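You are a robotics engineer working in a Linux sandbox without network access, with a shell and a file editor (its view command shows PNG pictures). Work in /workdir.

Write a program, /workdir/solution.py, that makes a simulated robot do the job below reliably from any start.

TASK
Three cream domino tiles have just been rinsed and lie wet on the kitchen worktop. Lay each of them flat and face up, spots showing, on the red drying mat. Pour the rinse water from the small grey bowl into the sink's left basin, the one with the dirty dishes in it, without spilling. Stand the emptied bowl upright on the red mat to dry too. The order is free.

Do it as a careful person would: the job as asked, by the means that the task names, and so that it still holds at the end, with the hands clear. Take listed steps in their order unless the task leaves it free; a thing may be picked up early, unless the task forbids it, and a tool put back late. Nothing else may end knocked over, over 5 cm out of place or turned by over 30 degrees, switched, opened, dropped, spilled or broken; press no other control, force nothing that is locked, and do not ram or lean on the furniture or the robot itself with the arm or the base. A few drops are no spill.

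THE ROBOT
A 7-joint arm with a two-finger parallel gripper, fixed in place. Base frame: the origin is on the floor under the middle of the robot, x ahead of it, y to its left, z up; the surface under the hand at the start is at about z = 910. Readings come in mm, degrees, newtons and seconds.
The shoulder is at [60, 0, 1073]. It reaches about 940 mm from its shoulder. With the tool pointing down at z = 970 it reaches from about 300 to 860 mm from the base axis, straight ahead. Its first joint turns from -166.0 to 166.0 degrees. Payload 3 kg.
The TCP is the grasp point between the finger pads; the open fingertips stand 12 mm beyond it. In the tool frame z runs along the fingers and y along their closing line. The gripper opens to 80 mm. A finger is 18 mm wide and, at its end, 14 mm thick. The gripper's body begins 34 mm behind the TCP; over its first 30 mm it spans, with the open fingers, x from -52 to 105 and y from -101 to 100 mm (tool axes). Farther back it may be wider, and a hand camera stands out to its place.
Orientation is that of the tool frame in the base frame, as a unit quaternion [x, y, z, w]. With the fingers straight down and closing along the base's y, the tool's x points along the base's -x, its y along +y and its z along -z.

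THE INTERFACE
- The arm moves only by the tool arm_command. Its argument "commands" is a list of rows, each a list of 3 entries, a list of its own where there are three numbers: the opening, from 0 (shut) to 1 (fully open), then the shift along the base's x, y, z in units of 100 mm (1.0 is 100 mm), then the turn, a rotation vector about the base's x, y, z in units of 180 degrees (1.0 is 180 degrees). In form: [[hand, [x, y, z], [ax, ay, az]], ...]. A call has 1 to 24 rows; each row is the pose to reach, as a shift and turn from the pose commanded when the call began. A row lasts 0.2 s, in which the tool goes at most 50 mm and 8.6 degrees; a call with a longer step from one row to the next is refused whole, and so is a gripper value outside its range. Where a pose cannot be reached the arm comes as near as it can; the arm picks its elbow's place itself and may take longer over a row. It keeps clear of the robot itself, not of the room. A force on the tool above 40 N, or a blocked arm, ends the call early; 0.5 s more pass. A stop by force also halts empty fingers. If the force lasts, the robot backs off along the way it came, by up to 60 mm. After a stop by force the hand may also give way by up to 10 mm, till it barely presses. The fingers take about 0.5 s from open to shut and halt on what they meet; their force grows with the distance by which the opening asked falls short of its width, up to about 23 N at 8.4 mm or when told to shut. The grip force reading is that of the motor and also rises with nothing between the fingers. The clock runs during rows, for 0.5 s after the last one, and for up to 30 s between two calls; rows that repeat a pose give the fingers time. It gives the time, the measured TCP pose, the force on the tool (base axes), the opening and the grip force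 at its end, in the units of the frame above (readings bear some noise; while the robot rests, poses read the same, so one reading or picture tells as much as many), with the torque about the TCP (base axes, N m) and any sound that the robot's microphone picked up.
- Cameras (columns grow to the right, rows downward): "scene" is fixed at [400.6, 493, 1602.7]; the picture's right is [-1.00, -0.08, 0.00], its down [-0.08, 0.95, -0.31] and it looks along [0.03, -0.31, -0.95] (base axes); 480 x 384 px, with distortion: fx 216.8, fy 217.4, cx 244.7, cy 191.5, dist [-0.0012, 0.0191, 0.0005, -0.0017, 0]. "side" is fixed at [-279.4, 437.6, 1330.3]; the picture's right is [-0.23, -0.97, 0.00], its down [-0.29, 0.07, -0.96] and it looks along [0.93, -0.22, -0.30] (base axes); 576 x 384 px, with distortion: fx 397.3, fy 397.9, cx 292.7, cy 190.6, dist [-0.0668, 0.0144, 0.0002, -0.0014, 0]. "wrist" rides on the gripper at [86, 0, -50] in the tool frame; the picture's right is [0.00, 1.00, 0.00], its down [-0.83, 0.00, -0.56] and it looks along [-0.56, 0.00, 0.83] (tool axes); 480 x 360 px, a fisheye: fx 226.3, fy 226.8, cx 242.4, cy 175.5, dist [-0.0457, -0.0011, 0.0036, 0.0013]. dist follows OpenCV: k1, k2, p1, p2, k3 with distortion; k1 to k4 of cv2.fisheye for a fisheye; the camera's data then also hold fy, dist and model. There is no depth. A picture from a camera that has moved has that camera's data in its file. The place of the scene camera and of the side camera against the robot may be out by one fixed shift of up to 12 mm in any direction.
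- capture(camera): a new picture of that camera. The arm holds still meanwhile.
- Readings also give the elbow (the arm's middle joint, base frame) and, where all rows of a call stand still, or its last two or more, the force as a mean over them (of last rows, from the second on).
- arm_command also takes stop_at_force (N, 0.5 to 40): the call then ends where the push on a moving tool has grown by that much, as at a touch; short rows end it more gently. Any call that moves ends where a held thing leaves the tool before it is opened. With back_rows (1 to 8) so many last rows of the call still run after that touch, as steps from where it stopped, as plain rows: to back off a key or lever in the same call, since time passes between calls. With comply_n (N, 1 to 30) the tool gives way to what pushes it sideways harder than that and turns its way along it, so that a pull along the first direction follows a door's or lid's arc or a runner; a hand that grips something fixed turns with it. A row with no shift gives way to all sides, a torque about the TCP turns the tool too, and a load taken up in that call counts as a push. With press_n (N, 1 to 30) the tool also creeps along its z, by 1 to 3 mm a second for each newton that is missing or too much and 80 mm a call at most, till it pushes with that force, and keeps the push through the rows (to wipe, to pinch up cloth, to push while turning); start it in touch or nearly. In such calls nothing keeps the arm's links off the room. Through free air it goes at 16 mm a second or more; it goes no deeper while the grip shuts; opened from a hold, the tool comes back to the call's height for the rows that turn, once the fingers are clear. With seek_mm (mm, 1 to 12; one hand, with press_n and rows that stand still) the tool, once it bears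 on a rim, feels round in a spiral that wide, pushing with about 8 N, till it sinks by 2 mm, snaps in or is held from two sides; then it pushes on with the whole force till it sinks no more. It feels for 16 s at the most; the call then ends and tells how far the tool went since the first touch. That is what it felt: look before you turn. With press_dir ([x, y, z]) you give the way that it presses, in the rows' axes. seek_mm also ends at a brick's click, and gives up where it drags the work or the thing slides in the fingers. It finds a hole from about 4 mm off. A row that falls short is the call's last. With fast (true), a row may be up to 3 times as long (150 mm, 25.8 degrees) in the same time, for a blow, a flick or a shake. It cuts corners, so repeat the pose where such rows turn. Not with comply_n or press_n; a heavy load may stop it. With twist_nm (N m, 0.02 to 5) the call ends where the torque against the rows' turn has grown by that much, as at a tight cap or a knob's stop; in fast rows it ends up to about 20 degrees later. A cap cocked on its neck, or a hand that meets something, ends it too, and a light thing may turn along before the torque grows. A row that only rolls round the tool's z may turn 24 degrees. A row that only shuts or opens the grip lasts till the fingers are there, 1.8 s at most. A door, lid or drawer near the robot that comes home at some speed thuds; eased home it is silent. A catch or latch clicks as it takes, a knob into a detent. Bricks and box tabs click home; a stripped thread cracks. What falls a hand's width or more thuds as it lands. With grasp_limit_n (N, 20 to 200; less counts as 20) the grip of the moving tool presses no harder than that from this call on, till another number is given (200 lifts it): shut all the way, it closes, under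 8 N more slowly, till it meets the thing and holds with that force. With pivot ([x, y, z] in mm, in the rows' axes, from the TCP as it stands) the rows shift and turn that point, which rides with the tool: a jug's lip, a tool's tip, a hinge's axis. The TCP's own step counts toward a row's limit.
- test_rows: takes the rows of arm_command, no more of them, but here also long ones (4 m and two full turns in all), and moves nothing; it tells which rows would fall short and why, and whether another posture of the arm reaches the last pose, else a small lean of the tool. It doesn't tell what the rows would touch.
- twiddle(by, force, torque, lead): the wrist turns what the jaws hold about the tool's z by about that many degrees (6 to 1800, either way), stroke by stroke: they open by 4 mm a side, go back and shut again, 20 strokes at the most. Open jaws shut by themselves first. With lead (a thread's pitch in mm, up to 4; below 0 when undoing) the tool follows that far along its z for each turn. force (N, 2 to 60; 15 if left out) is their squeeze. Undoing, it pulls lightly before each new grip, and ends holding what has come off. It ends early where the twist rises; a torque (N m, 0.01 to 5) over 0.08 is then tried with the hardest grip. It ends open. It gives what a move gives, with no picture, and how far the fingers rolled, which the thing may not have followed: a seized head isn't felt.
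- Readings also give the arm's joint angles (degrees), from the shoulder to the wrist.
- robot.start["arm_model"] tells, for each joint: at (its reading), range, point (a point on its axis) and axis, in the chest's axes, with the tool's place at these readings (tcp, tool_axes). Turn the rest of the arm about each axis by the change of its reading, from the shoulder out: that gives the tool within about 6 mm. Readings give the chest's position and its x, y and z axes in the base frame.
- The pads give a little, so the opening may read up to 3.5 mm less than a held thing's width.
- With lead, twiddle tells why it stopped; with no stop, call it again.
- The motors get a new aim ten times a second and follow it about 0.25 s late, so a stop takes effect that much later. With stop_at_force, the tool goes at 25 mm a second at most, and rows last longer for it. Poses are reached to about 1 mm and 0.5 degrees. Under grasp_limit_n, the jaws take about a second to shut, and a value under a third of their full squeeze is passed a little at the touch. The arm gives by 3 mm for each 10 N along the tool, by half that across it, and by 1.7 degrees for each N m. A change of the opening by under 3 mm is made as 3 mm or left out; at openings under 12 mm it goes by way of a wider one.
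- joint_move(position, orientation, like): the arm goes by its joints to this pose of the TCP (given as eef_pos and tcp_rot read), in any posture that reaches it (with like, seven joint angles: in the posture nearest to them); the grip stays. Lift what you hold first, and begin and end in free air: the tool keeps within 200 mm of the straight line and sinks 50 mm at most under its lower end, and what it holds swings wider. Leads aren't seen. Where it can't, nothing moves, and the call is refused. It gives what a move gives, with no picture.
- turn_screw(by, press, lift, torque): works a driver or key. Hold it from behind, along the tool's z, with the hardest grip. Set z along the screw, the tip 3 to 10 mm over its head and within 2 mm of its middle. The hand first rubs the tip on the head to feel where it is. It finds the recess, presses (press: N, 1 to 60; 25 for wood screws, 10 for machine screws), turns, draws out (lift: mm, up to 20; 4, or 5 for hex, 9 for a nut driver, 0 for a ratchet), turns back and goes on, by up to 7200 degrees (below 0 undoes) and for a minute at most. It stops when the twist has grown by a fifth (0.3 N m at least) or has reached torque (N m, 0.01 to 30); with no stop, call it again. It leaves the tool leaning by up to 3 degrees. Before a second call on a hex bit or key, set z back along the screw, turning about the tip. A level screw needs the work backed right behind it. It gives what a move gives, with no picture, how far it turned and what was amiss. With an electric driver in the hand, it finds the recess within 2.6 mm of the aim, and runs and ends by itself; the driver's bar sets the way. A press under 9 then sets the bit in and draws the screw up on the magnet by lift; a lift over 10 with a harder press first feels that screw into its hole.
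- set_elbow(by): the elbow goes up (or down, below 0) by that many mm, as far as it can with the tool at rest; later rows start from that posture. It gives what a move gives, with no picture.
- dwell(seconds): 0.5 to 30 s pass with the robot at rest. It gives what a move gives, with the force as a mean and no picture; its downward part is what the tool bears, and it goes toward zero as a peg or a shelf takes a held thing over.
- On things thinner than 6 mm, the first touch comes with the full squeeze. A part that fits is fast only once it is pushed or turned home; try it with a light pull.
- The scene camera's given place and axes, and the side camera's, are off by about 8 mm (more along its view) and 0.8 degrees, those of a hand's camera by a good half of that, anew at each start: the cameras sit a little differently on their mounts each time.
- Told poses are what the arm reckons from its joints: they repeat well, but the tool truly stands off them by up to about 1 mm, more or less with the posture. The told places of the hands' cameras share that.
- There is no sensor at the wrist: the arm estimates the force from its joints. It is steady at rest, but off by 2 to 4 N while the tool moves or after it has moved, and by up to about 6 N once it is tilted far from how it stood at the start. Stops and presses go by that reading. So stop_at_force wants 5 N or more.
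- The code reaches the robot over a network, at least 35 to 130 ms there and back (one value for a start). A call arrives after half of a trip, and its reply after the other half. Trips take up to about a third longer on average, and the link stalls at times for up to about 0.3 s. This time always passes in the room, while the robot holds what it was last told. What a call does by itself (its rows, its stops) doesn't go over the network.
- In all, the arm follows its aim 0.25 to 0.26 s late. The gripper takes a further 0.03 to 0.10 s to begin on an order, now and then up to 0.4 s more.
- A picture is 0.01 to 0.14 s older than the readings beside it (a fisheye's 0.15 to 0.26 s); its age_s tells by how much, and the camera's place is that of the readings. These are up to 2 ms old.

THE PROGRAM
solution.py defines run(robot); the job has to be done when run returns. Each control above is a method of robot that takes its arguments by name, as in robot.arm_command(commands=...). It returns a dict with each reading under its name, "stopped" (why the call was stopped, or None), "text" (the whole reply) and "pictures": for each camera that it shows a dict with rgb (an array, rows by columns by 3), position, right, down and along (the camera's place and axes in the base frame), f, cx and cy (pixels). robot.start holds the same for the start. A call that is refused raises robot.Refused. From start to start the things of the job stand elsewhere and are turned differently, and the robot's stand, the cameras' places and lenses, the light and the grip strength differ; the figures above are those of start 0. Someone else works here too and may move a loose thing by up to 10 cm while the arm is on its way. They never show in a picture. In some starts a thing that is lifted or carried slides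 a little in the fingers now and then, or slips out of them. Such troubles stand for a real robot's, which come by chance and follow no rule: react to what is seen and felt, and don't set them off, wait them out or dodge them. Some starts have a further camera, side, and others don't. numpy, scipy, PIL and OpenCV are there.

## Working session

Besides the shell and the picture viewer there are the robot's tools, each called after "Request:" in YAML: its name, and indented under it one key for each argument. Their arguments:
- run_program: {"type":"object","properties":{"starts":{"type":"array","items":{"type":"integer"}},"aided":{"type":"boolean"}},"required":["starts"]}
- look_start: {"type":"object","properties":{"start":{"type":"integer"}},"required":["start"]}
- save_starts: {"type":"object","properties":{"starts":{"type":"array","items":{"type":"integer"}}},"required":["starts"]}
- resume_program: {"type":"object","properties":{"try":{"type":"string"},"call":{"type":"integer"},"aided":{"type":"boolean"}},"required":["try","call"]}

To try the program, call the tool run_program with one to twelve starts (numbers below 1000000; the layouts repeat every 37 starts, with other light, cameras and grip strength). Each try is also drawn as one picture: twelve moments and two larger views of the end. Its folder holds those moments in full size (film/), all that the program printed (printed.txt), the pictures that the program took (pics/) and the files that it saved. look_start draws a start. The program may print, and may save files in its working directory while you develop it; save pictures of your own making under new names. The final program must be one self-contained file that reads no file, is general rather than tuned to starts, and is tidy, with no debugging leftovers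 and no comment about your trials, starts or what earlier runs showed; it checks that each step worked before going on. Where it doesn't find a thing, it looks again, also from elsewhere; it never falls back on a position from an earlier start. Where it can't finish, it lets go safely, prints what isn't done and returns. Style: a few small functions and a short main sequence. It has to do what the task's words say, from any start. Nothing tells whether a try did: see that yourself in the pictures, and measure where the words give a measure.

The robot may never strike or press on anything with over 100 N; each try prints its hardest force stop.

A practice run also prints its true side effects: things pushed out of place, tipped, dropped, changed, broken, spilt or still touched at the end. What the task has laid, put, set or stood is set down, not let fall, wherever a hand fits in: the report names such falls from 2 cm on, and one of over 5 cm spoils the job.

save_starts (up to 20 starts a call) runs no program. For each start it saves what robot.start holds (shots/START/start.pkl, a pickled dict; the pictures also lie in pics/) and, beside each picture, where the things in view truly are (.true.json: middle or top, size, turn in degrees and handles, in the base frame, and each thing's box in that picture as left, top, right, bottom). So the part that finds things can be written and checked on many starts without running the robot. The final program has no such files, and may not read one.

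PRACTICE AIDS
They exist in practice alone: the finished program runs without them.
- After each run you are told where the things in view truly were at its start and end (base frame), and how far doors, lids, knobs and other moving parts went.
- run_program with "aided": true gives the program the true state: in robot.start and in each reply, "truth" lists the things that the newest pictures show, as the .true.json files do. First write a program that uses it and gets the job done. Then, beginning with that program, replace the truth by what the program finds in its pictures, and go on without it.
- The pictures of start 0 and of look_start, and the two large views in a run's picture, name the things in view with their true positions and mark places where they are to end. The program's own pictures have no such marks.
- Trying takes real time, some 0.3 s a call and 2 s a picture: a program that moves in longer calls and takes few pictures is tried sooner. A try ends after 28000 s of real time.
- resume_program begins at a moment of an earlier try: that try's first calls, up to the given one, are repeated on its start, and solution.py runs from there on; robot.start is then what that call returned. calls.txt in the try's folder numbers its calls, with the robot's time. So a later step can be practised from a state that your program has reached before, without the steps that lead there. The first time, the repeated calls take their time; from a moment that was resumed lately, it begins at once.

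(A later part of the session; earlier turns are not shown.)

```bash
cd /workdir/dev; cat main.py
```

```text
"""Lay three dominoes on the drying mat, empty the small bowl into the left basin and stand it on the mat.

Everything is found with the hand camera. Lengths are in mm and angles in degrees.
"""
import itertools
from collections import namedtuple

import cv2
import numpy as np
from scipy.optimize import least_squares, minimize
from scipy.spatial.transform import Rotation

WORKTOP = 910.0
MAT_TOP = WORKTOP + 4
SINK_TOP = WORKTOP + 12
BASIN_FROM_CORNER = (218.0, -206.0)  # middle of the left basin, from the sink's front left corner
TILE_COUNT, TILE_LONG, TILE_WIDE, TILE_THICK = 3, 48.0, 24.0, 8.0
RIM_RADIUS, RIM_HEIGHT, FOOT_RADIUS = 57.5, 52.0, 32.0
WALL_LEAN = 15.0
BOWL_GRIP = np.array([0.0, -53.5, -16.0])  # the pinch on the bowl's right wall, from the middle of its rim
SURVEY = [(440, 0, 1200, 0), (420, 260, 1200, 0), (330, 460, 1160, 45), (400, 400, 1130, 110), (230, 560, 1160, 70)]
HOVER = 1035.0  # over the things on the worktop, yet with the wrist under the wall cupboard
ROUNDS = 8
UP = np.array([0.0, 0.0, 1.0])


class Trouble(Exception):
    """A step did not come out as planned."""


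# ---------------------------------------------------------------- geometry

def turn(axis, degrees):
    return Rotation.from_euler(axis, degrees, degrees=True)


def pointing_down(yaw, pitch=0.0):
    """Fingers down, camera on the side opposite to `yaw`; a positive pitch lowers the camera's side."""
    return turn("z", yaw) * turn("y", 180 - pitch)


def yaw_of(rotation):
    """The tool's yaw, counted so that the last joint's dead range is never crossed."""
    x, y, _ = rotation.apply([-1, 0, 0])
    return (np.degrees(np.arctan2(y, x)) + 90) % 360 - 90


def heading(yaw):
    return np.array([np.cos(np.radians(yaw)), np.sin(np.radians(yaw))])


def frame(yaw):
    return np.array([heading(yaw), heading(yaw + 90)])


def grid(middle, half, step):
    """Places (x, y) on a square raster; columns run along x and rows along y."""
    ticks = np.arange(-(half // step), half // step + 1) * step
    return np.dstack(np.meshgrid(ticks, ticks)) + np.asarray(middle, float)


def at(xy, z):
    xy = np.asarray(xy, float)
    return np.concatenate([xy, np.full(xy.shape[:-1] + (1,), float(z))], -1)


def distance(a, b):
    return np.linalg.norm(np.subtract(a, b), axis=-1)


def blur(image, sigma):
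    return cv2.GaussianBlur(image, (0, 0), sigma)


def climb(score, start, steps):
    """The best pose near `start`, and its score."""
    options = {"initial_simplex": np.vstack([start, start + np.diag(steps)]), "xatol": 0.2, "fatol": 0.002}
    found = minimize(lambda pose: -score(pose), start, method="Nelder-Mead", options=options)
    return found.x, -found.fun


class Patch(namedtuple("Patch", "xy half yaw")):
    """A level rectangle."""

    def margin(self, xy):
        """How far inside the outline places lie (below 0: outside)."""
        return (self.half - np.abs((xy - self.xy) @ frame(self.yaw).T)).min(-1)


class Tile(namedtuple("Tile", "xy yaw outline spots")):
    """A tile as seen, with scores for its outline and for its spots."""

    def face_up(self):
        return self.outline > 0.16 and self.spots > 0.74

    def patch(self):
        return Patch(self.xy, np.array([TILE_LONG, TILE_WIDE]) / 2, self.yaw)


class Kitchen:
    """What is known about the things, as last seen."""

    def __init__(self):
        self.mat = self.basin = self.bowl = None
        self.tiles, self.poured = [], False

    def floor(self, xy):
        return np.where(self.mat.margin(xy) > 0, MAT_TOP, WORKTOP)

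    def height(self, xy, without=None):
        """Top of whatever is at or close to these places."""
        sink = Patch(self.basin, np.abs(BASIN_FROM_CORNER), self.mat.yaw)
        tops = [np.where(self.mat.margin(xy) > -2, MAT_TOP, WORKTOP), SINK_TOP * (sink.margin(xy) > -5)]
        tops += [(MAT_TOP + TILE_THICK) * (t.patch().margin(xy) > -4) for t in self.tiles if t is not without]
        if self.bowl is not None:
            tops.append((MAT_TOP + RIM_HEIGHT + 8) * (distance(xy, self.bowl) < RIM_RADIUS + 18))
        return np.max(tops, 0)

    def loose_tiles(self):
        return [t for t in self.tiles if self.mat.margin(t.xy) < 30]

    def bowl_done(self):
        return self.poured and self.bowl is not None and self.mat.margin(self.bowl) > RIM_RADIUS

    def undone(self):
        laid = len(self.tiles) - len(self.loose_tiles())
        steps = {"the water is not poured into the basin": self.poured,
                 "the bowl is not seen upright on the mat": self.bowl_done(),
                 f"only {laid} tiles are seen face up on the mat": laid >= TILE_COUNT}
        return [step for step, done in steps.items() if not done]


# ---------------------------------------------------------------- the hand camera

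class View:
    """A picture of the hand camera, in log brightness, with its projection."""

    def __init__(self, picture, opening, mount):
        self.picture, self.opening = picture, opening
        self.image = np.log(picture["rgb"].astype(np.float32) + 20)
        self.remount(mount)

    def remount(self, mount):
        """Correct the camera's stated place and axes by a shift and a turn."""
        axes = np.array([self.picture[k] for k in ("right", "down", "along")], float)
        self.eye = np.array(self.picture["position"], float) + mount[:3] @ axes
        self.axes = Rotation.from_rotvec(mount[3:], degrees=True).as_matrix() @ axes
        self.finger_shift = mount[:2] / 104

    def sample(self, points):
        """The picture at these points, and whether each is in view and not behind the hand."""
        lens, ray = self.picture, (points - self.eye) @ self.axes.T
        off = np.hypot(ray[..., 0], ray[..., 1]) + 1e-9
        angle = np.arctan2(off, ray[..., 2])
        flat = ray[..., :2] * (angle * np.polyval([*lens["dist"][::-1], 1], angle ** 2) / off)[..., None]
        pixels = (flat * [lens["f"], lens["fy"]] + [lens["cx"], lens["cy"]]).astype(np.float32)
        side, low = np.moveaxis(flat + self.finger_shift, -1, 0)
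        outward = np.abs(side) - self.opening / 215
        hidden = (low > 0.23) & (outward > -0.05) & (outward < 0.7 * low + 0.03) | (low > 0.6 - 0.2 * side ** 2)
        seen = (angle < 1.03) & (pixels > 1).all(-1) & ~hidden
        return cv2.remap(self.image, pixels, None, cv2.INTER_CUBIC, borderMode=cv2.BORDER_REPLICATE), seen

    def slant(self, xy):
        """Distance of places from the camera's foot, in camera heights."""
        return distance(xy, self.eye[:2]) / (self.eye[2] - WORKTOP)

    def relevel(self, xy, z_from, z_to):
        """Where the line of sight through a place at one height meets another height."""
        return self.eye[:2] + (xy - self.eye[:2]) * (self.eye[2] - z_to) / (self.eye[2] - z_from)


def match_patches(first, second, both, half=14):
    """Pairs of raster places (column, row) at which two maps show the same patch."""
    both = cv2.erode(both.astype(np.uint8), np.ones((2 * half + 9,) * 2), borderValue=0)
    pairs = []
    for row, col in np.argwhere(both[::12, ::12]) * 12.0:
        patch = cv2.getRectSubPix(first, (2 * half + 1,) * 2, (col, row))
        around = cv2.getRectSubPix(second, (4 * half + 1,) * 2, (col, row))
        fit = cv2.matchTemplate(around, patch, cv2.TM_CCOEFF_NORMED)
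        _, best, _, (u, v) = cv2.minMaxLoc(fit)
        rival = cv2.circle(fit.copy(), (u, v), 4, -1, -1).max()
        if best > max(0.6, rival + 0.12) and 0 < min(u, v) and max(u, v) < 2 * half:
            du, dv = ((a - c) / (2 * (a + c - 2 * b) - 1e-9) for a, b, c in (fit[v, u - 1:u + 2], fit[v - 1:v + 2, u]))
            pairs.append([[col, row], [col + u + du - half, row + v + dv - half]])
    return np.array(pairs)


def calibrate(views, step=2.0):
    """The correction of the camera's mount under which the views agree about the worktop."""
    places = grid(np.mean([view.eye[:2] for view in views], 0), 560, step)
    maps, sightings = [], []
    for view in views:
        image, seen = view.sample(at(places, WORKTOP))
        grey = image.mean(2)
        maps.append((view, blur(grey, 1) - blur(grey, 6), seen & (view.slant(places) < 1.5)))
    for (a, map_a, seen_a), (b, map_b, seen_b) in itertools.combinations(maps, 2):
        pairs = match_patches(map_a, map_b, seen_a & seen_b)
        if len(pairs):
            points = at(places[0, 0] + step * pairs, WORKTOP)
            sightings.append([(view, (points[:, k] - view.eye) @ view.axes.T) for k, view in enumerate((a, b))])

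    def landing(view, own_rays):
        rays = own_rays @ view.axes
        return view.eye[:2] + rays[:, :2] * (WORKTOP - view.eye[2]) / rays[:, 2:]

    def misfit(mount):
        for view in views:
            view.remount(mount)
        gaps = [(landing(*a) - landing(*b)).ravel() for a, b in sightings]
        return np.concatenate(gaps + [mount / [6, 6, 6, 0.6, 0.6, 0.6]])

    mount = np.zeros(6)
    for scale in (5, 1):
        mount = least_squares(misfit, mount, loss="cauchy", f_scale=scale).x
    misfit(mount)
    return mount


# ---------------------------------------------------------------- finding the mat and the basin

def redness(views, places, z, against):
    """Red against another colour channel on a level plane, each place from the steepest view of it."""
    tint, best = np.full(places.shape[:2], np.nan, np.float32), np.full(places.shape[:2], np.inf)
    for view in views:
        image, seen = view.sample(at(places, z))
        slant = view.slant(places)
        better = seen & (slant < best)
        tint[better], best[better] = (image[..., 0] - image[..., against])[better], slant[better]
    return tint


def find_mat(views, step=2.0):
    """The largest red area, if it is a whole rectangle."""
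    places = grid([500, 250], 700, step)
    red = (redness(views, places, MAT_TOP, against=1) > 0.55).astype(np.uint8)
    count, labels, stats, _ = cv2.connectedComponentsWithStats(cv2.morphologyEx(red, cv2.MORPH_OPEN, np.ones((7, 7))))
    if count < 2:
        return None
    points = places[labels == 1 + np.argmax(stats[1:, cv2.CC_STAT_AREA])]
    middle, size, yaw = cv2.minAreaRect(points.astype(np.float32))
    quarters = round(yaw / 90)
    size = np.array(size[::-1] if quarters % 2 else size)
    whole = size.min() > 280 and len(points) * step ** 2 > 0.7 * size.prod()
    return Patch(np.array(middle), size / 2, yaw - 90 * quarters) if whole else None


def find_basin(views, yaw, step=3.0):
    """Middle of the left basin, from the corner at which the white sink meets the warmer worktop."""
    places = grid([0, 0], 600, step) @ frame(yaw) + [550, 0]
    warm = redness(views, places, SINK_TOP, against=2)
    warm = np.minimum(warm, np.nanmedian(warm))
    length = int(380 / step)
    front, left = (np.nan_to_num(np.roll(warm, s, axis) - np.roll(warm, -s, axis)).clip(-0.1, 0.1)
                   for s, axis in ((2, 1), (-2, 0)))
    front = cv2.blur(front, (3, length), anchor=(1, length - 1))
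    left = cv2.blur(left, (length, 3), anchor=(0, 1))
    _, best, _, (col, row) = cv2.minMaxLoc(np.minimum(front, left) + front + left)
    return places[row, col] + BASIN_FROM_CORNER @ frame(yaw) if best > 0.18 else None


# ---------------------------------------------------------------- finding the tiles

def outline_score(image, yaw, step):
    """High where a tile at this yaw would be brighter than its surroundings on all four sides."""
    u, v = np.moveaxis(grid([0, 0], 32, step) @ frame(yaw).T, -1, 0)
    sides = [(s * u - TILE_LONG / 2, abs(v) < TILE_WIDE / 2 - 1) for s in (1, -1)]
    sides += [(s * v - TILE_WIDE / 2, abs(u) < TILE_LONG / 2 - 1) for s in (1, -1)]
    contrasts = []
    for outside, span in sides:
        inner, outer = (span * np.exp(-(outside - d) ** 2 / 4) for d in (-2.5, 2.5))
        contrasts.append(cv2.filter2D(image, -1, inner / inner.sum() - outer / outer.sum()))
    contrasts = np.sort(contrasts, 0)
    return np.minimum(contrasts[0] + 0.5 * contrasts[1], 0.25) + 0.05 * contrasts.sum(0)


def domino_faces():
    """Places on a tile's face, and the pattern of bar and spots there for each pair of numbers."""
    face = grid([0, 0], 22, 1.0)[12:-12]
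    one, rising, falling = [(0, 0)], [(-6, -6), (6, 6)], [(-6, 6), (6, -6)]
    four = rising + falling
    halves = [one, rising, falling, rising + one, falling + one, four, four + one, four + [(0, -6), (0, 6)]]
    patterns = []
    for left, right in itertools.product(halves, repeat=2):
        spots = [(u - 12, v) for u, v in left] + [(u + 12, v) for u, v in right]
        dark = 0.6 * np.exp(-face[..., 0] ** 2 / 2) + sum(np.exp(-distance(face, s) ** 2 / 5) for s in spots)
        dark = (dark - blur(dark, 4)).ravel()
        patterns.append((dark - dark.mean()) / np.linalg.norm(dark - dark.mean()))
    return face, np.array(patterns)


FACE, FACE_PATTERNS = domino_faces()


def fit_spots(view, xy, yaw, z):
    """The pose (x, y, yaw) nearby at which a domino's face best explains the picture, and how well (up to 1)."""
    def score(pose):
        grey = view.sample(at(pose[:2] + FACE @ frame(pose[2]), z))[0].mean(2)
        dark = (blur(grey, 4) - grey).ravel()
        return (FACE_PATTERNS @ dark).max() / np.hypot(np.linalg.norm(dark - dark.mean()), 0.15)
    return climb(score, max(at(grid(xy, 4, 2.0).reshape(-1, 2), yaw), key=score), [1.5, 1.5, 4])


def find_tiles(view, kitchen, middle, half, step=1.5):
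    """Bright rectangles of a tile's size around a place."""
    places, z = grid(middle, half, step), MAT_TOP + TILE_THICK - 2
    image, seen = view.sample(at(places, z))
    plain = cv2.morphologyEx(image[..., 1:].mean(2), cv2.MORPH_CLOSE, np.ones((3, 3)))
    yaws = np.arange(0, 180, 10)
    scores = np.array([outline_score(plain, yaw, step) for yaw in yaws])
    outline = scores.max(0) * (seen & (view.slant(places) < 2.2))
    peaks = np.argwhere((outline > 0.1) & (outline == cv2.dilate(outline, np.ones((15, 15)))))
    tiles = []
    for row, col in sorted(peaks, key=lambda peak: -outline[tuple(peak)])[:15]:
        top = kitchen.floor(places[row, col]) + TILE_THICK
        rough = np.append(view.relevel(places[row, col], z, top), yaws[scores[:, row, col].argmax()])
        pose, spots = fit_spots(view, rough[:2], rough[2], top)
        pose = pose if spots > 0.6 else rough
        tiles.append(Tile(pose[:2], pose[2], outline[row, col], spots))
    return tiles


def distinct(tiles):
    """The best sighting of each tile, the likeliest first."""
    kept = []
    for tile in sorted(tiles, key=lambda t: (t.face_up(), t.outline * (t.spots + 0.3)), reverse=True):
        if all(distance(tile.xy, other.xy) > TILE_WIDE - 2 for other in kept):
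            kept.append(tile)
    return kept


# ---------------------------------------------------------------- finding the bowl

def rim_score(view, middles, tilts):
    """For each pose of the rim's circle: how clearly a thin band runs along it in the picture."""
    circle = at(heading(np.arange(0, 360, 4)).T, 0)
< truncated lines 337-430 >
        return "fall short" not in self.robot.test_rows(commands=self.rows(map(path, (0.25, 0.5, 0.75, 1))))["text"]

    def follow(self, path, seconds):
        """Go along a path, starting and ending softly, in as many calls as it takes."""
        calls = int(seconds // 4.4) + 1
        count = max(2, int(np.ceil(seconds / calls / 0.2)))
        ease = np.append(0.5 - 0.5 * np.cos(np.linspace(0, np.pi, count + 1)[1:]), 1)
        for call in range(calls):
            stopped = self.send([path((call + s) / calls) for s in ease])
            if stopped:
                raise Trouble(f"a move was {stopped}")
        if distance(self.position, path(1)[0]) > 8:
            raise Trouble("a move fell short")

    def move(self, position, rotation=None, speed=140, turning=24):
        end = np.asarray(position, float), self.rotation if rotation is None else rotation
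        path, way, angle = between(self.pose(), end)
        self.follow(path, max(way / speed, angle / turning, 0.1 * np.sqrt(way)))

    def rise(self, z, **pace):
        if self.position[2] < z - 2:
            self.move(at(self.position[:2], z), **pace)

    def touch_down(self, lowest):
        """Sink slowly until something bears the hand; tells whether that happened above `lowest`."""
        while self.position[2] > lowest + 1.5:
            steps = np.arange(1.2, self.position[2] - lowest + 0.6, 1.2)[:24]
            if self.send([(self.position - s * UP, self.rotation) for s in steps], stop_at_force=6):
                return True
        return False

    def grip(self, opening):
        self.opening = opening
        self.send([self.pose()] * 3)


def hand_points(opening):
    """Points on the fingertips and on the underside of the gripper's body, in the tool frame."""
    tips = [(x, s * (opening / 2 + y), 12) for x in (-9, 0, 9) for s in (1, -1) for y in (0, 7, 14)]
    body = [(x, y, -34) for x in np.linspace(-52, 105, 12) for y in np.linspace(-101, 101, 15)]
    return np.array(tips + body, float)


def clearance(kitchen, position, rotation, opening, without=None):
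    """The least height of the hand over whatever is under it."""
    points = position + rotation.apply(hand_points(opening))
    return (points[:, 2] - kitchen.height(points[:, :2], without)).min()


def standing_on(kitchen, xy, rotation):
    """The tool's position when its fingertips stand at a place."""
    return at(xy, kitchen.floor(xy) - rotation.apply([(-9, 0, 12), (9, 0, 12)])[:, 2].min())


def best_pose(hand, kitchen, options, without=None):
    """Of the options (cost, place, orientation, opening), the cheapest one that is clear and in reach."""
    ranked = []
    for cost, xy, rotation, opening in options:
        bearing = np.degrees(np.arctan2(xy[1], xy[0]))
        wrist_roll, position = yaw_of(rotation) - bearing, standing_on(kitchen, xy, rotation)
        blocked = max(0, -clearance(kitchen, position, rotation, opening, without) - 0.5)
        if -75 < wrist_roll < 195 and blocked < 5:
            ranked.append((cost + abs(wrist_roll - 20) / 10 + 30 * blocked, position, rotation, opening, bearing))
    for _, position, rotation, opening, bearing in sorted(ranked, key=lambda option: option[0])[:80]:
        if hand.reaches(position + at(6 * heading(bearing), 0), rotation):
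            return position, rotation, opening
    raise Trouble("no clear pose of the hand is in reach")


def hover(hand, position, rotation):
    """Go, well above everything, to where the tool points at a position."""
    along = rotation.apply(UP)
    hand.rise(HOVER - 25)
    hand.move(position + along * (HOVER - position[2]) / along[2], rotation)


def let_go(hand, kitchen):
    """Set down whatever is held where it is safe, open the hand and rise."""
    if hand.holding():
        if distance(hand.position[:2], kitchen.basin) < 260 and hand.width < 12:
            stand_bowl(hand, kitchen)
        else:
            hand.touch_down(WORKTOP + 5)
    if hand.opening == 0:
        hand.grip(min(80, hand.width + 22))
    hand.rise(HOVER - 25)


# ---------------------------------------------------------------- looking round

def look_at_tile(hand, kitchen, xy, yaw):
    """Tiles around a place, seen from close by in a given direction."""
    spot = xy * min(1, 740 / np.linalg.norm(xy))
    hover(hand, at(spot, WORKTOP), pointing_down(np.degrees(np.arctan2(xy[1], xy[0])) + yaw))
    return find_tiles(hand.look(), kitchen, xy, 150)


def survey(hand, kitchen, attempt):
    """Look over the worktop, from other places at each attempt, and note where everything is."""
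    hand.rise(HOVER - 25)
    hand.opening, views = 80.0, []
    shift = 30 * heading(137 * attempt) if attempt else np.zeros(2)
    for x, y, z, yaw in SURVEY[::-1] if hand.position[1] > 280 else SURVEY:
        hand.move(at(shift + (x, y), z), pointing_down(yaw))
        views.append(hand.look())
    if attempt == 0:
        hand.mount = calibrate(views)
    kitchen.mat = find_mat(views) or kitchen.mat
    if kitchen.mat is not None and kitchen.basin is None:
        kitchen.basin = find_basin(views, kitchen.mat.yaw)
    if kitchen.basin is None:
        raise Trouble("the mat or the sink is not seen")
    xy, score = max((find_bowl(view, kitchen, kitchen.mat.xy - (200, 0), 330) for view in views), key=lambda f: f[1])
    kitchen.bowl = xy if score > 0.2 else None
    sightings = distinct(t for view in views for t in find_tiles(view, kitchen, kitchen.mat.xy - (250, -170), 420))
    for doubtful, yaw in itertools.product([t for t in sightings if not t.face_up()][:3], (0, 70)):
        if sum(t.face_up() for t in sightings) < TILE_COUNT:
            sightings = distinct(sightings + look_at_tile(hand, kitchen, doubtful.xy, yaw))
    kitchen.tiles = [t for t in sightings if t.face_up()]


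# ---------------------------------------------------------------- the bowl

def close_in_on_bowl(hand, kitchen):
    """Bring the open fingers round the bowl's wall in stages; false if the bowl turns out to be elsewhere."""
    rotation, hand.opening = bowl_grasp(kitchen.mat.yaw), 34.0
    for back in (None, 45, 34, 0):
        grip = at(kitchen.bowl, kitchen.floor(kitchen.bowl) + RIM_HEIGHT) + turn("z", kitchen.mat.yaw).apply(BOWL_GRIP)
        if back is None:
            hover(hand, grip, rotation)
        else:
            hand.move(grip - back * rotation.apply(UP), rotation, speed=40)
        view = hand.look()
        xy, score = fit_bowl(view, kitchen, kitchen.bowl)
        if back != 0:
            xy, score = max((xy, score), find_bowl(view, kitchen, kitchen.bowl, 130), key=lambda fit: fit[1])
        if score < (0.17 if back != 0 else 0.12):
            raise Trouble("the bowl is no longer where it was seen")
        moved, kitchen.bowl = distance(xy, kitchen.bowl), xy
        if moved > 7:
            return False
    return True


def pick_bowl(hand, kitchen):
    if kitchen.bowl is None or not any(close_in_on_bowl(hand, kitchen) for _ in range(4)):
        raise Trouble("the bowl is not found")
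    hand.grip(0)
    if not 2 < hand.width < 11:
        raise Trouble("the fingers missed the bowl's wall")
    kitchen.bowl = None


def bowl_bottom(hand, slip):
    """The middle of the held bowl's foot, lowered to its lowest point."""
    (middle,), (tilt,) = held_bowl(hand, slip)
    axis = tilt.apply(UP)
    return middle - RIM_HEIGHT * axis - FOOT_RADIUS * np.hypot(*axis[:2]) * UP


def carry_bowl(hand, xy):
    """Carry the bowl level and gently to a place, watching how it sits in the fingers."""
    while True:
        slip = measure_slip(hand)
        bottom = bowl_bottom(hand, slip)
        way, lift = xy - bottom[:2], SINK_TOP + 32 - bottom[2]
        if lift > 8:
            hand.move(hand.position + lift * UP, speed=40)
        elif np.linalg.norm(way) > 10:
            hand.move(hand.position + at(way / np.ceil(np.linalg.norm(way) / 200), 0), speed=60)
        else:
            return slip
        if not hand.holding():
            raise Trouble("the bowl slipped out of the fingers")


def pour(hand, kitchen):
    """Tip the bowl away from the fingers, about its lip, low over the free middle of the basin."""
    along, across = frame(kitchen.mat.yaw)
    slip = carry_bowl(hand, kitchen.basin - 55 * along - 70 * across)
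    position, rotation = hand.pose()
    lip = held_bowl(hand, slip)[0][0] + at(RIM_RADIUS * across, 0)

    def tipped(angle):
        tip = Rotation.from_rotvec(at(-angle * along, 0), degrees=True)
        return lip - min(angle, 60) * UP + tip.apply(position - lip), tip * rotation
    for start, end, seconds in ((0, 35, 3), (35, 70, 4.3), (70, 100, 3), (100, 100, 1.5)):
        hand.follow(lambda s: tipped(start + s * (end - start)), seconds)
    kitchen.poured = hand.holding() and held_bowl(hand, measure_slip(hand))[1][0].apply(UP)[2] < 0.15
    hand.follow(lambda s: tipped(100 * (1 - s)), 4.3)
    if not kitchen.poured:
        raise Trouble("the bowl was not tipped far enough")


def set_bowl_down(hand, kitchen, slip):
    bottom = bowl_bottom(hand, slip)
    resting = hand.position + (kitchen.floor(bottom[:2]) - bottom[2]) * UP
    hand.move(resting + 10 * UP, speed=30)
    hand.touch_down(resting[2] - 12)
    hand.grip(30)
    hand.move(hand.position - 80 * hand.rotation.apply(UP), speed=50)
    xy, score = find_bowl(hand.look(), kitchen, bottom[:2], 60)
    if score < 0.17:
        raise Trouble("the bowl is not seen upright where it was set down")
    kitchen.bowl = xy


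def stand_bowl(hand, kitchen):
    """Stand the bowl on a free place of the mat, near its front right corner."""
    mat = kitchen.mat
    places = grid([0, 0], 200, 10).reshape(-1, 2) @ frame(mat.yaw) + mat.xy
    free = [xy for xy in places[mat.margin(places) > 78] if all(distance(xy, t.xy) > 100 for t in kitchen.tiles)]
    if not free:
        raise Trouble("the mat has no room for the bowl")
    corner = mat.xy - mat.half @ frame(mat.yaw)
    set_bowl_down(hand, kitchen, carry_bowl(hand, min(free, key=lambda xy: distance(xy, corner))))


def empty_and_stand_bowl(hand, kitchen):
    pick_bowl(hand, kitchen)
    if not kitchen.poured:
        pour(hand, kitchen)
    stand_bowl(hand, kitchen)


# ---------------------------------------------------------------- the tiles

def tile_grasps(tile):
    """Ways to take a tile: best straight down across its width, else lengthwise, leaning or askew."""
    for quarter, skew, pitch in itertools.product(range(4), (0, -15, 15), (0, 12, -12, 21, -25, -36)):
        cost = 25 * (quarter % 2) + abs(skew) + abs(pitch)
        opening = (TILE_LONG if quarter % 2 else TILE_WIDE) + 20 + abs(skew) / 3
        yield cost, tile.xy, pointing_down(tile.yaw + 90 * quarter + skew, pitch), opening


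def find_again(hand, kitchen, tile):
    """The tile as the camera shows it now; as before if it isn't made out."""
    others = [t for t in kitchen.tiles if t is not tile]
    seen = [t for t in find_tiles(hand.look(), kitchen, tile.xy, 150)
            if t.face_up() and all(distance(t.xy, other.xy) > 15 for other in others)]
    now = min(seen, key=lambda t: distance(t.xy, tile.xy), default=tile)
    kitchen.tiles = others + [now]
    return now, distance(now.xy, tile.xy) > 8 or abs((now.yaw - tile.yaw + 90) % 180 - 90) > 12


def pick_tile(hand, kitchen, tile):
    """Close in on a tile in stages, following it if it was moved, and take it."""
    for _ in range(4):
        position, rotation, opening = best_pose(hand, kitchen, tile_grasps(tile), without=tile)
        hand.opening = opening
        hover(hand, position, rotation)
        tile, moved = find_again(hand, kitchen, tile)
        if moved:
            continue
        hand.move(at(tile.xy, position[2] + 16), rotation, speed=80)
        tile, moved = find_again(hand, kitchen, tile)
        if moved:
            continue
        hand.move(at(tile.xy, position[2] + 5), rotation, speed=20)
        hand.touch_down(position[2] - 3)
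        if hand.position[2] < position[2] + 5:
            hand.move(hand.position + 0.8 * UP)
            hand.grip(0)
            if opening - 29 < hand.width < opening - 10:
                kitchen.tiles = [t for t in kitchen.tiles if t is not tile]
                return
            hand.grip(opening)
    raise Trouble("a tile could not be taken")


def tile_places(hand, kitchen):
    """Ways to lay the held tile on a free place of the mat, best along its left edge."""
    mat = kitchen.mat
    corner = mat.xy + (mat.half - 50) * (-1, 1) @ frame(mat.yaw)
    for deep, across, yaw in itertools.product(range(0, 261, 65), range(0, 231, 65), range(-45, 226, 45)):
        xy = corner + (deep, -across) @ frame(mat.yaw)
        if all(distance(xy, t.xy) > 56 for t in kitchen.tiles):
            spin = mat.yaw + yaw - yaw_of(hand.rotation)
            cost = deep / 10 + across / 8 + abs(spin) / 30 + (yaw % 90) / 5
            yield cost, xy, turn("z", spin) * hand.rotation, hand.width + 16


def lay_tile(hand, kitchen):
    """Carry the held tile over the worktop to the mat, set it down by touch and see that it lies face up."""
    hand.move(hand.position + 30 * UP, speed=40)
    position, rotation, opening = best_pose(hand, kitchen, tile_places(hand, kitchen))
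    inward = max(0, kitchen.mat.xy[0] - kitchen.mat.half[0] - 130 - hand.position[0])
    legs = [(hand.position + (inward, 0, 0), hand.rotation)] if inward > 40 else []
    for end in legs + [(at(position[:2], hand.position[2]), rotation)]:
        path = between(hand.pose(), end)[0]
        z = hand.position[2] + max(0, 14 - min(clearance(kitchen, *path(s), hand.width) for s in np.linspace(0, 1, 30)))
        hand.rise(z)
        hand.move(at(end[0][:2], z), end[1], speed=100)
    hand.move(position + 9 * UP, rotation, speed=30)
    if not hand.holding():
        raise Trouble("a tile slipped out of the fingers")
    hand.touch_down(position[2] - 3)
    hand.grip(opening)
    hand.move(position - 60 * rotation.apply(UP), speed=60)
    laid, _ = find_again(hand, kitchen, Tile(position[:2], yaw_of(rotation), 0, 0))
    if not laid.face_up():
        raise Trouble("a tile is not seen face up where it was laid")


# ---------------------------------------------------------------- the job

def run(robot):
    hand, kitchen = Hand(robot), Kitchen()
    for attempt in range(ROUNDS + 1):
        try:
            let_go(hand, kitchen)
            survey(hand, kitchen, attempt)
            if not kitchen.undone() or attempt == ROUNDS:
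                break
            if not kitchen.bowl_done() and (kitchen.bowl is not None or attempt < 2):
                empty_and_stand_bowl(hand, kitchen)
            while kitchen.loose_tiles():
                pick_tile(hand, kitchen, min(kitchen.loose_tiles(), key=lambda t: distance(t.xy, kitchen.mat.xy)))
                lay_tile(hand, kitchen)
        except (Trouble, robot.Refused) as trouble:
            print("Looking again:", trouble)
    print("Not done: " + "; ".join(kitchen.undone()) if kitchen.undone() else "Done.")
```

```bash
cd /workdir/dev; cat wrap.py; ls /workdir/runs; wc /workdir/runs/006_start10/dev.txt
```

```text
# ======== dev logging only
import pickle as _pk, sys as _sys
_log = open("dev.txt", "w"); _pics = []; _last = {}
def _fmt(v):
    if isinstance(v, np.ndarray): return str(np.round(v, 1).tolist())
    if isinstance(v, Rotation): return f"yaw{yaw_of(v):.0f}/tilt{np.degrees(np.arccos(np.clip(-v.apply(UP)[2],-1,1))):.0f}"
    if isinstance(v, (float, np.floating)): return f"{v:.3g}"
    if isinstance(v, (tuple, list)): return "(" + " ".join(map(_fmt, v)) + ")"
    return str(v)
def _say(*a): print(f"{_last.get('time',0):6.1f}", *a, file=_log, flush=True)
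def _trace(name, show=True):
    f = globals()[name]
    def g(*a, **k):
        if not show: _say(">>", name)
        r = f(*a, **k)
        if show: _say("  ", name, _fmt(r))
        return r
    globals()[name] = g
for _n in "calibrate find_mat find_basin fit_bowl measure_slip best_pose find_again close_in_on_bowl".split(): _trace(_n)
for _n in "survey pick_bowl pour stand_bowl set_bowl_down pick_tile lay_tile look_at_tile".split(): _trace(_n, False)
_sv = survey
def survey(hand, kitchen, *a):
    _sv(hand, kitchen, *a); _say("   kitchen bowl", _fmt(kitchen.bowl), "tiles", _fmt(kitchen.tiles))
def _truth(rep):
    return " ".join(f"{t['name'][0]}{[round(c) for c in t['centre']]}y{t['yaw']:.0f}t{t['tilt']}" for t in rep.get('truth', []) if t['name'] in ('domino', 'small bowl'))
class _Robot:
    def __init__(s, r): s.r = r; s.start = r.start; s.Refused = r.Refused; s.n = 0
    def __getattr__(s, name):
        def call(**k):
            s.n += 1
            rep = getattr(s.r, name)(**k)
            if name == 'capture':
                _pics.append(dict(n=s.n, pic=rep['pictures']['wrist'], last=dict(_last), truth=rep.get('truth'), by=[_sys._getframe(i).f_code.co_name for i in (2, 3)]))
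                _say(f"#{s.n} capture", _truth(rep))
            elif 'eef_pos' in rep:
                _last.update({a: b for a, b in rep.items() if a not in ('pictures', 'text')})
                extra = {a: b for a, b in rep.items() if a not in ('stopped', 'text', 'time', 'eef_pos', 'tcp_rot', 'ft_force', 'wrist_torque', 'gripper_width', 'grip_force', 'joint angles', 'elbow', "joints allow a turn about the tool's z of", 'chest position', 'chest axes', 'truth', 'pictures', 'mean force')}
                _say(f"#{s.n} {name} n{len(k.get('commands',[]))}", rep['eef_pos'], _fmt(Rotation.from_quat(rep['tcp_rot'])), 'w', rep['gripper_width'], 'Fz', rep['ft_force'][2], 'j', [round(j) for j in rep['joint angles']], (rep['stopped'] or '')[:90], extra or '', _truth(rep))
            return rep
        return call
_run = run
def run(robot):
    try: _run(_Robot(robot))
    finally: _pk.dump(_pics, open("pics.pkl", "wb"))
002_start0
003_start0
004_start0
004_start1
004_start2
004_start3
004_start4
004_start5
005_start1
005_start10
005_start11
005_start14
005_start15
005_start19
005_start4
005_start6
005_start7
005_start9
006_start0
006_start10
  197  4160 26785 /workdir/runs/006_start10/dev.txt
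```

```bash
cd /workdir/dev; sed -n 335,432p main.py
```

```text
    circle = at(heading(np.arange(0, 360, 4)).T, 0)
    axes = np.swapaxes(tilts.as_matrix().reshape(-1, 3, 3), 1, 2)
    points = np.reshape(middles, (-1, 1, 3)) + RIM_RADIUS * circle @ axes
    aside = np.cross(np.cross(UP, circle) @ axes, points - view.eye)
    aside *= 3.2 / np.linalg.norm(aside, axis=2, keepdims=True)
    band, seen = view.sample(points)
    one, other = (distance(cv2.blur(view.sample(points + s * aside)[0] - band, (3, 1)), 0) for s in (1, -1))
    ridge = np.minimum(np.minimum(one, other), 0.15) + 0.25 * np.minimum(one + other, 0.4)
    return (ridge * seen).sum(1) / np.maximum(seen.sum(1), 55)


def fit_bowl(view, kitchen, xy):
    """The place nearby at which an upright bowl best explains the picture, and how well."""
    z = kitchen.floor(xy) + RIM_HEIGHT
    return climb(lambda place: rim_score(view, at(place, z), Rotation.identity())[0], xy, [1.5, 1.5])


def find_bowl(view, kitchen, middle, half, step=1.5):
    """The likeliest place of the upright bowl around a place, and its score."""
    places, z = grid(middle, half + RIM_RADIUS, step), MAT_TOP + RIM_HEIGHT - 2
    image, seen = view.sample(at(places, z))
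    slope = np.dstack(np.gradient(blur(image[..., 0], 0.8))[::-1])
    slope = slope * (seen / (distance(slope, 0) + 0.015))[..., None]
    offsets = grid([0, 0], RIM_RADIUS + 8, step)
    ring = np.exp(-(distance(offsets, 0) - RIM_RADIUS + 2) ** 2 / 4)
    votes = -sum(cv2.filter2D(slope[..., k], -1, ring * offsets[..., k], borderType=cv2.BORDER_CONSTANT) for k in (0, 1))
    xy = places[np.unravel_index(votes.argmax(), votes.shape)]
    return fit_bowl(view, kitchen, view.relevel(xy, z, kitchen.floor(xy) + RIM_HEIGHT))


def bowl_grasp(yaw=0.0):
    """The tool's orientation for a pinch along the leaning wall of a level bowl."""
    return turn("z", yaw) * turn("x", WALL_LEAN) * pointing_down(0)


def held_bowl(hand, slips):
    """Rim middles and tilts of the held bowl, for rows of: its slide out of the fingers, its turn in them."""
    slips = np.reshape(slips, (-1, 4))
    tilts = hand.rotation * Rotation.from_rotvec(slips[:, 1:], degrees=True) * bowl_grasp().inv()
    return hand.position + hand.rotation.apply(UP) * slips[:, :1] - tilts.apply(BOWL_GRIP), tilts


def measure_slip(hand):
    """How the bowl has slid and turned in the fingers."""
    view = hand.look()

    def score(slips):
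        slips = np.reshape(slips, (-1, 4))
        return rim_score(view, *held_bowl(hand, slips)) - 2e-5 * (slips[:, 1:] ** 2).sum(1)
    slips = np.array(list(itertools.product(range(-4, 30, 2), range(-12, 13, 3), range(-18, 19, 3), (-8, 0, 8))), float)
    fits = [climb(lambda slip: score(slip)[0], start, [1.5, 2, 2, 4]) for start in slips[np.argsort(-score(slips))[:5]]]
    return max(fits, key=lambda fit: fit[1])[0]


# ---------------------------------------------------------------- moving the hand

def between(start, end):
    """A straight path of poses from 0 to 1, with the way it goes and the angle it turns."""
    (p0, r0), (p1, r1) = start, end
    spin = yaw_of(r1) - yaw_of(r0)
    tilt = (turn("z", -spin) * r1 * r0.inv()).as_rotvec()

    def path(s):
        return p0 + s * (p1 - p0), turn("z", s * spin) * Rotation.from_rotvec(s * tilt) * r0
    return path, distance(p0, p1), abs(spin) + np.degrees(np.linalg.norm(tilt))


class Hand:
    def __init__(self, robot):
        self.robot, self.opening, self.mount = robot, 80.0, np.zeros(6)
        self.read(robot.start)

    def read(self, reply):
        self.position, self.rotation = np.array(reply["eef_pos"], float), Rotation.from_quat(reply["tcp_rot"])
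        self.width = reply["gripper_width"]
        return reply["stopped"]

    def pose(self):
        return self.position, self.rotation

    def holding(self):
        return self.opening == 0 and self.width > 1.5

    def look(self):
        return View(self.robot.capture(camera="wrist")["pictures"]["wrist"], self.width, self.mount)

    def rows(self, poses):
        return [[self.opening / 80, list((p - self.position) / 100),
                 list((r * self.rotation.inv()).as_rotvec() / np.pi)] for p, r in poses]

    def send(self, poses, **options):
        return self.read(self.robot.arm_command(commands=self.rows(poses), **options))

    def reaches(self, position, rotation):
        path = between(self.pose(), (position, rotation))[0]
        return "fall short" not in self.robot.test_rows(commands=self.rows(map(path, (0.25, 0.5, 0.75, 1))))["text"]

    def follow(self, path, seconds):
```

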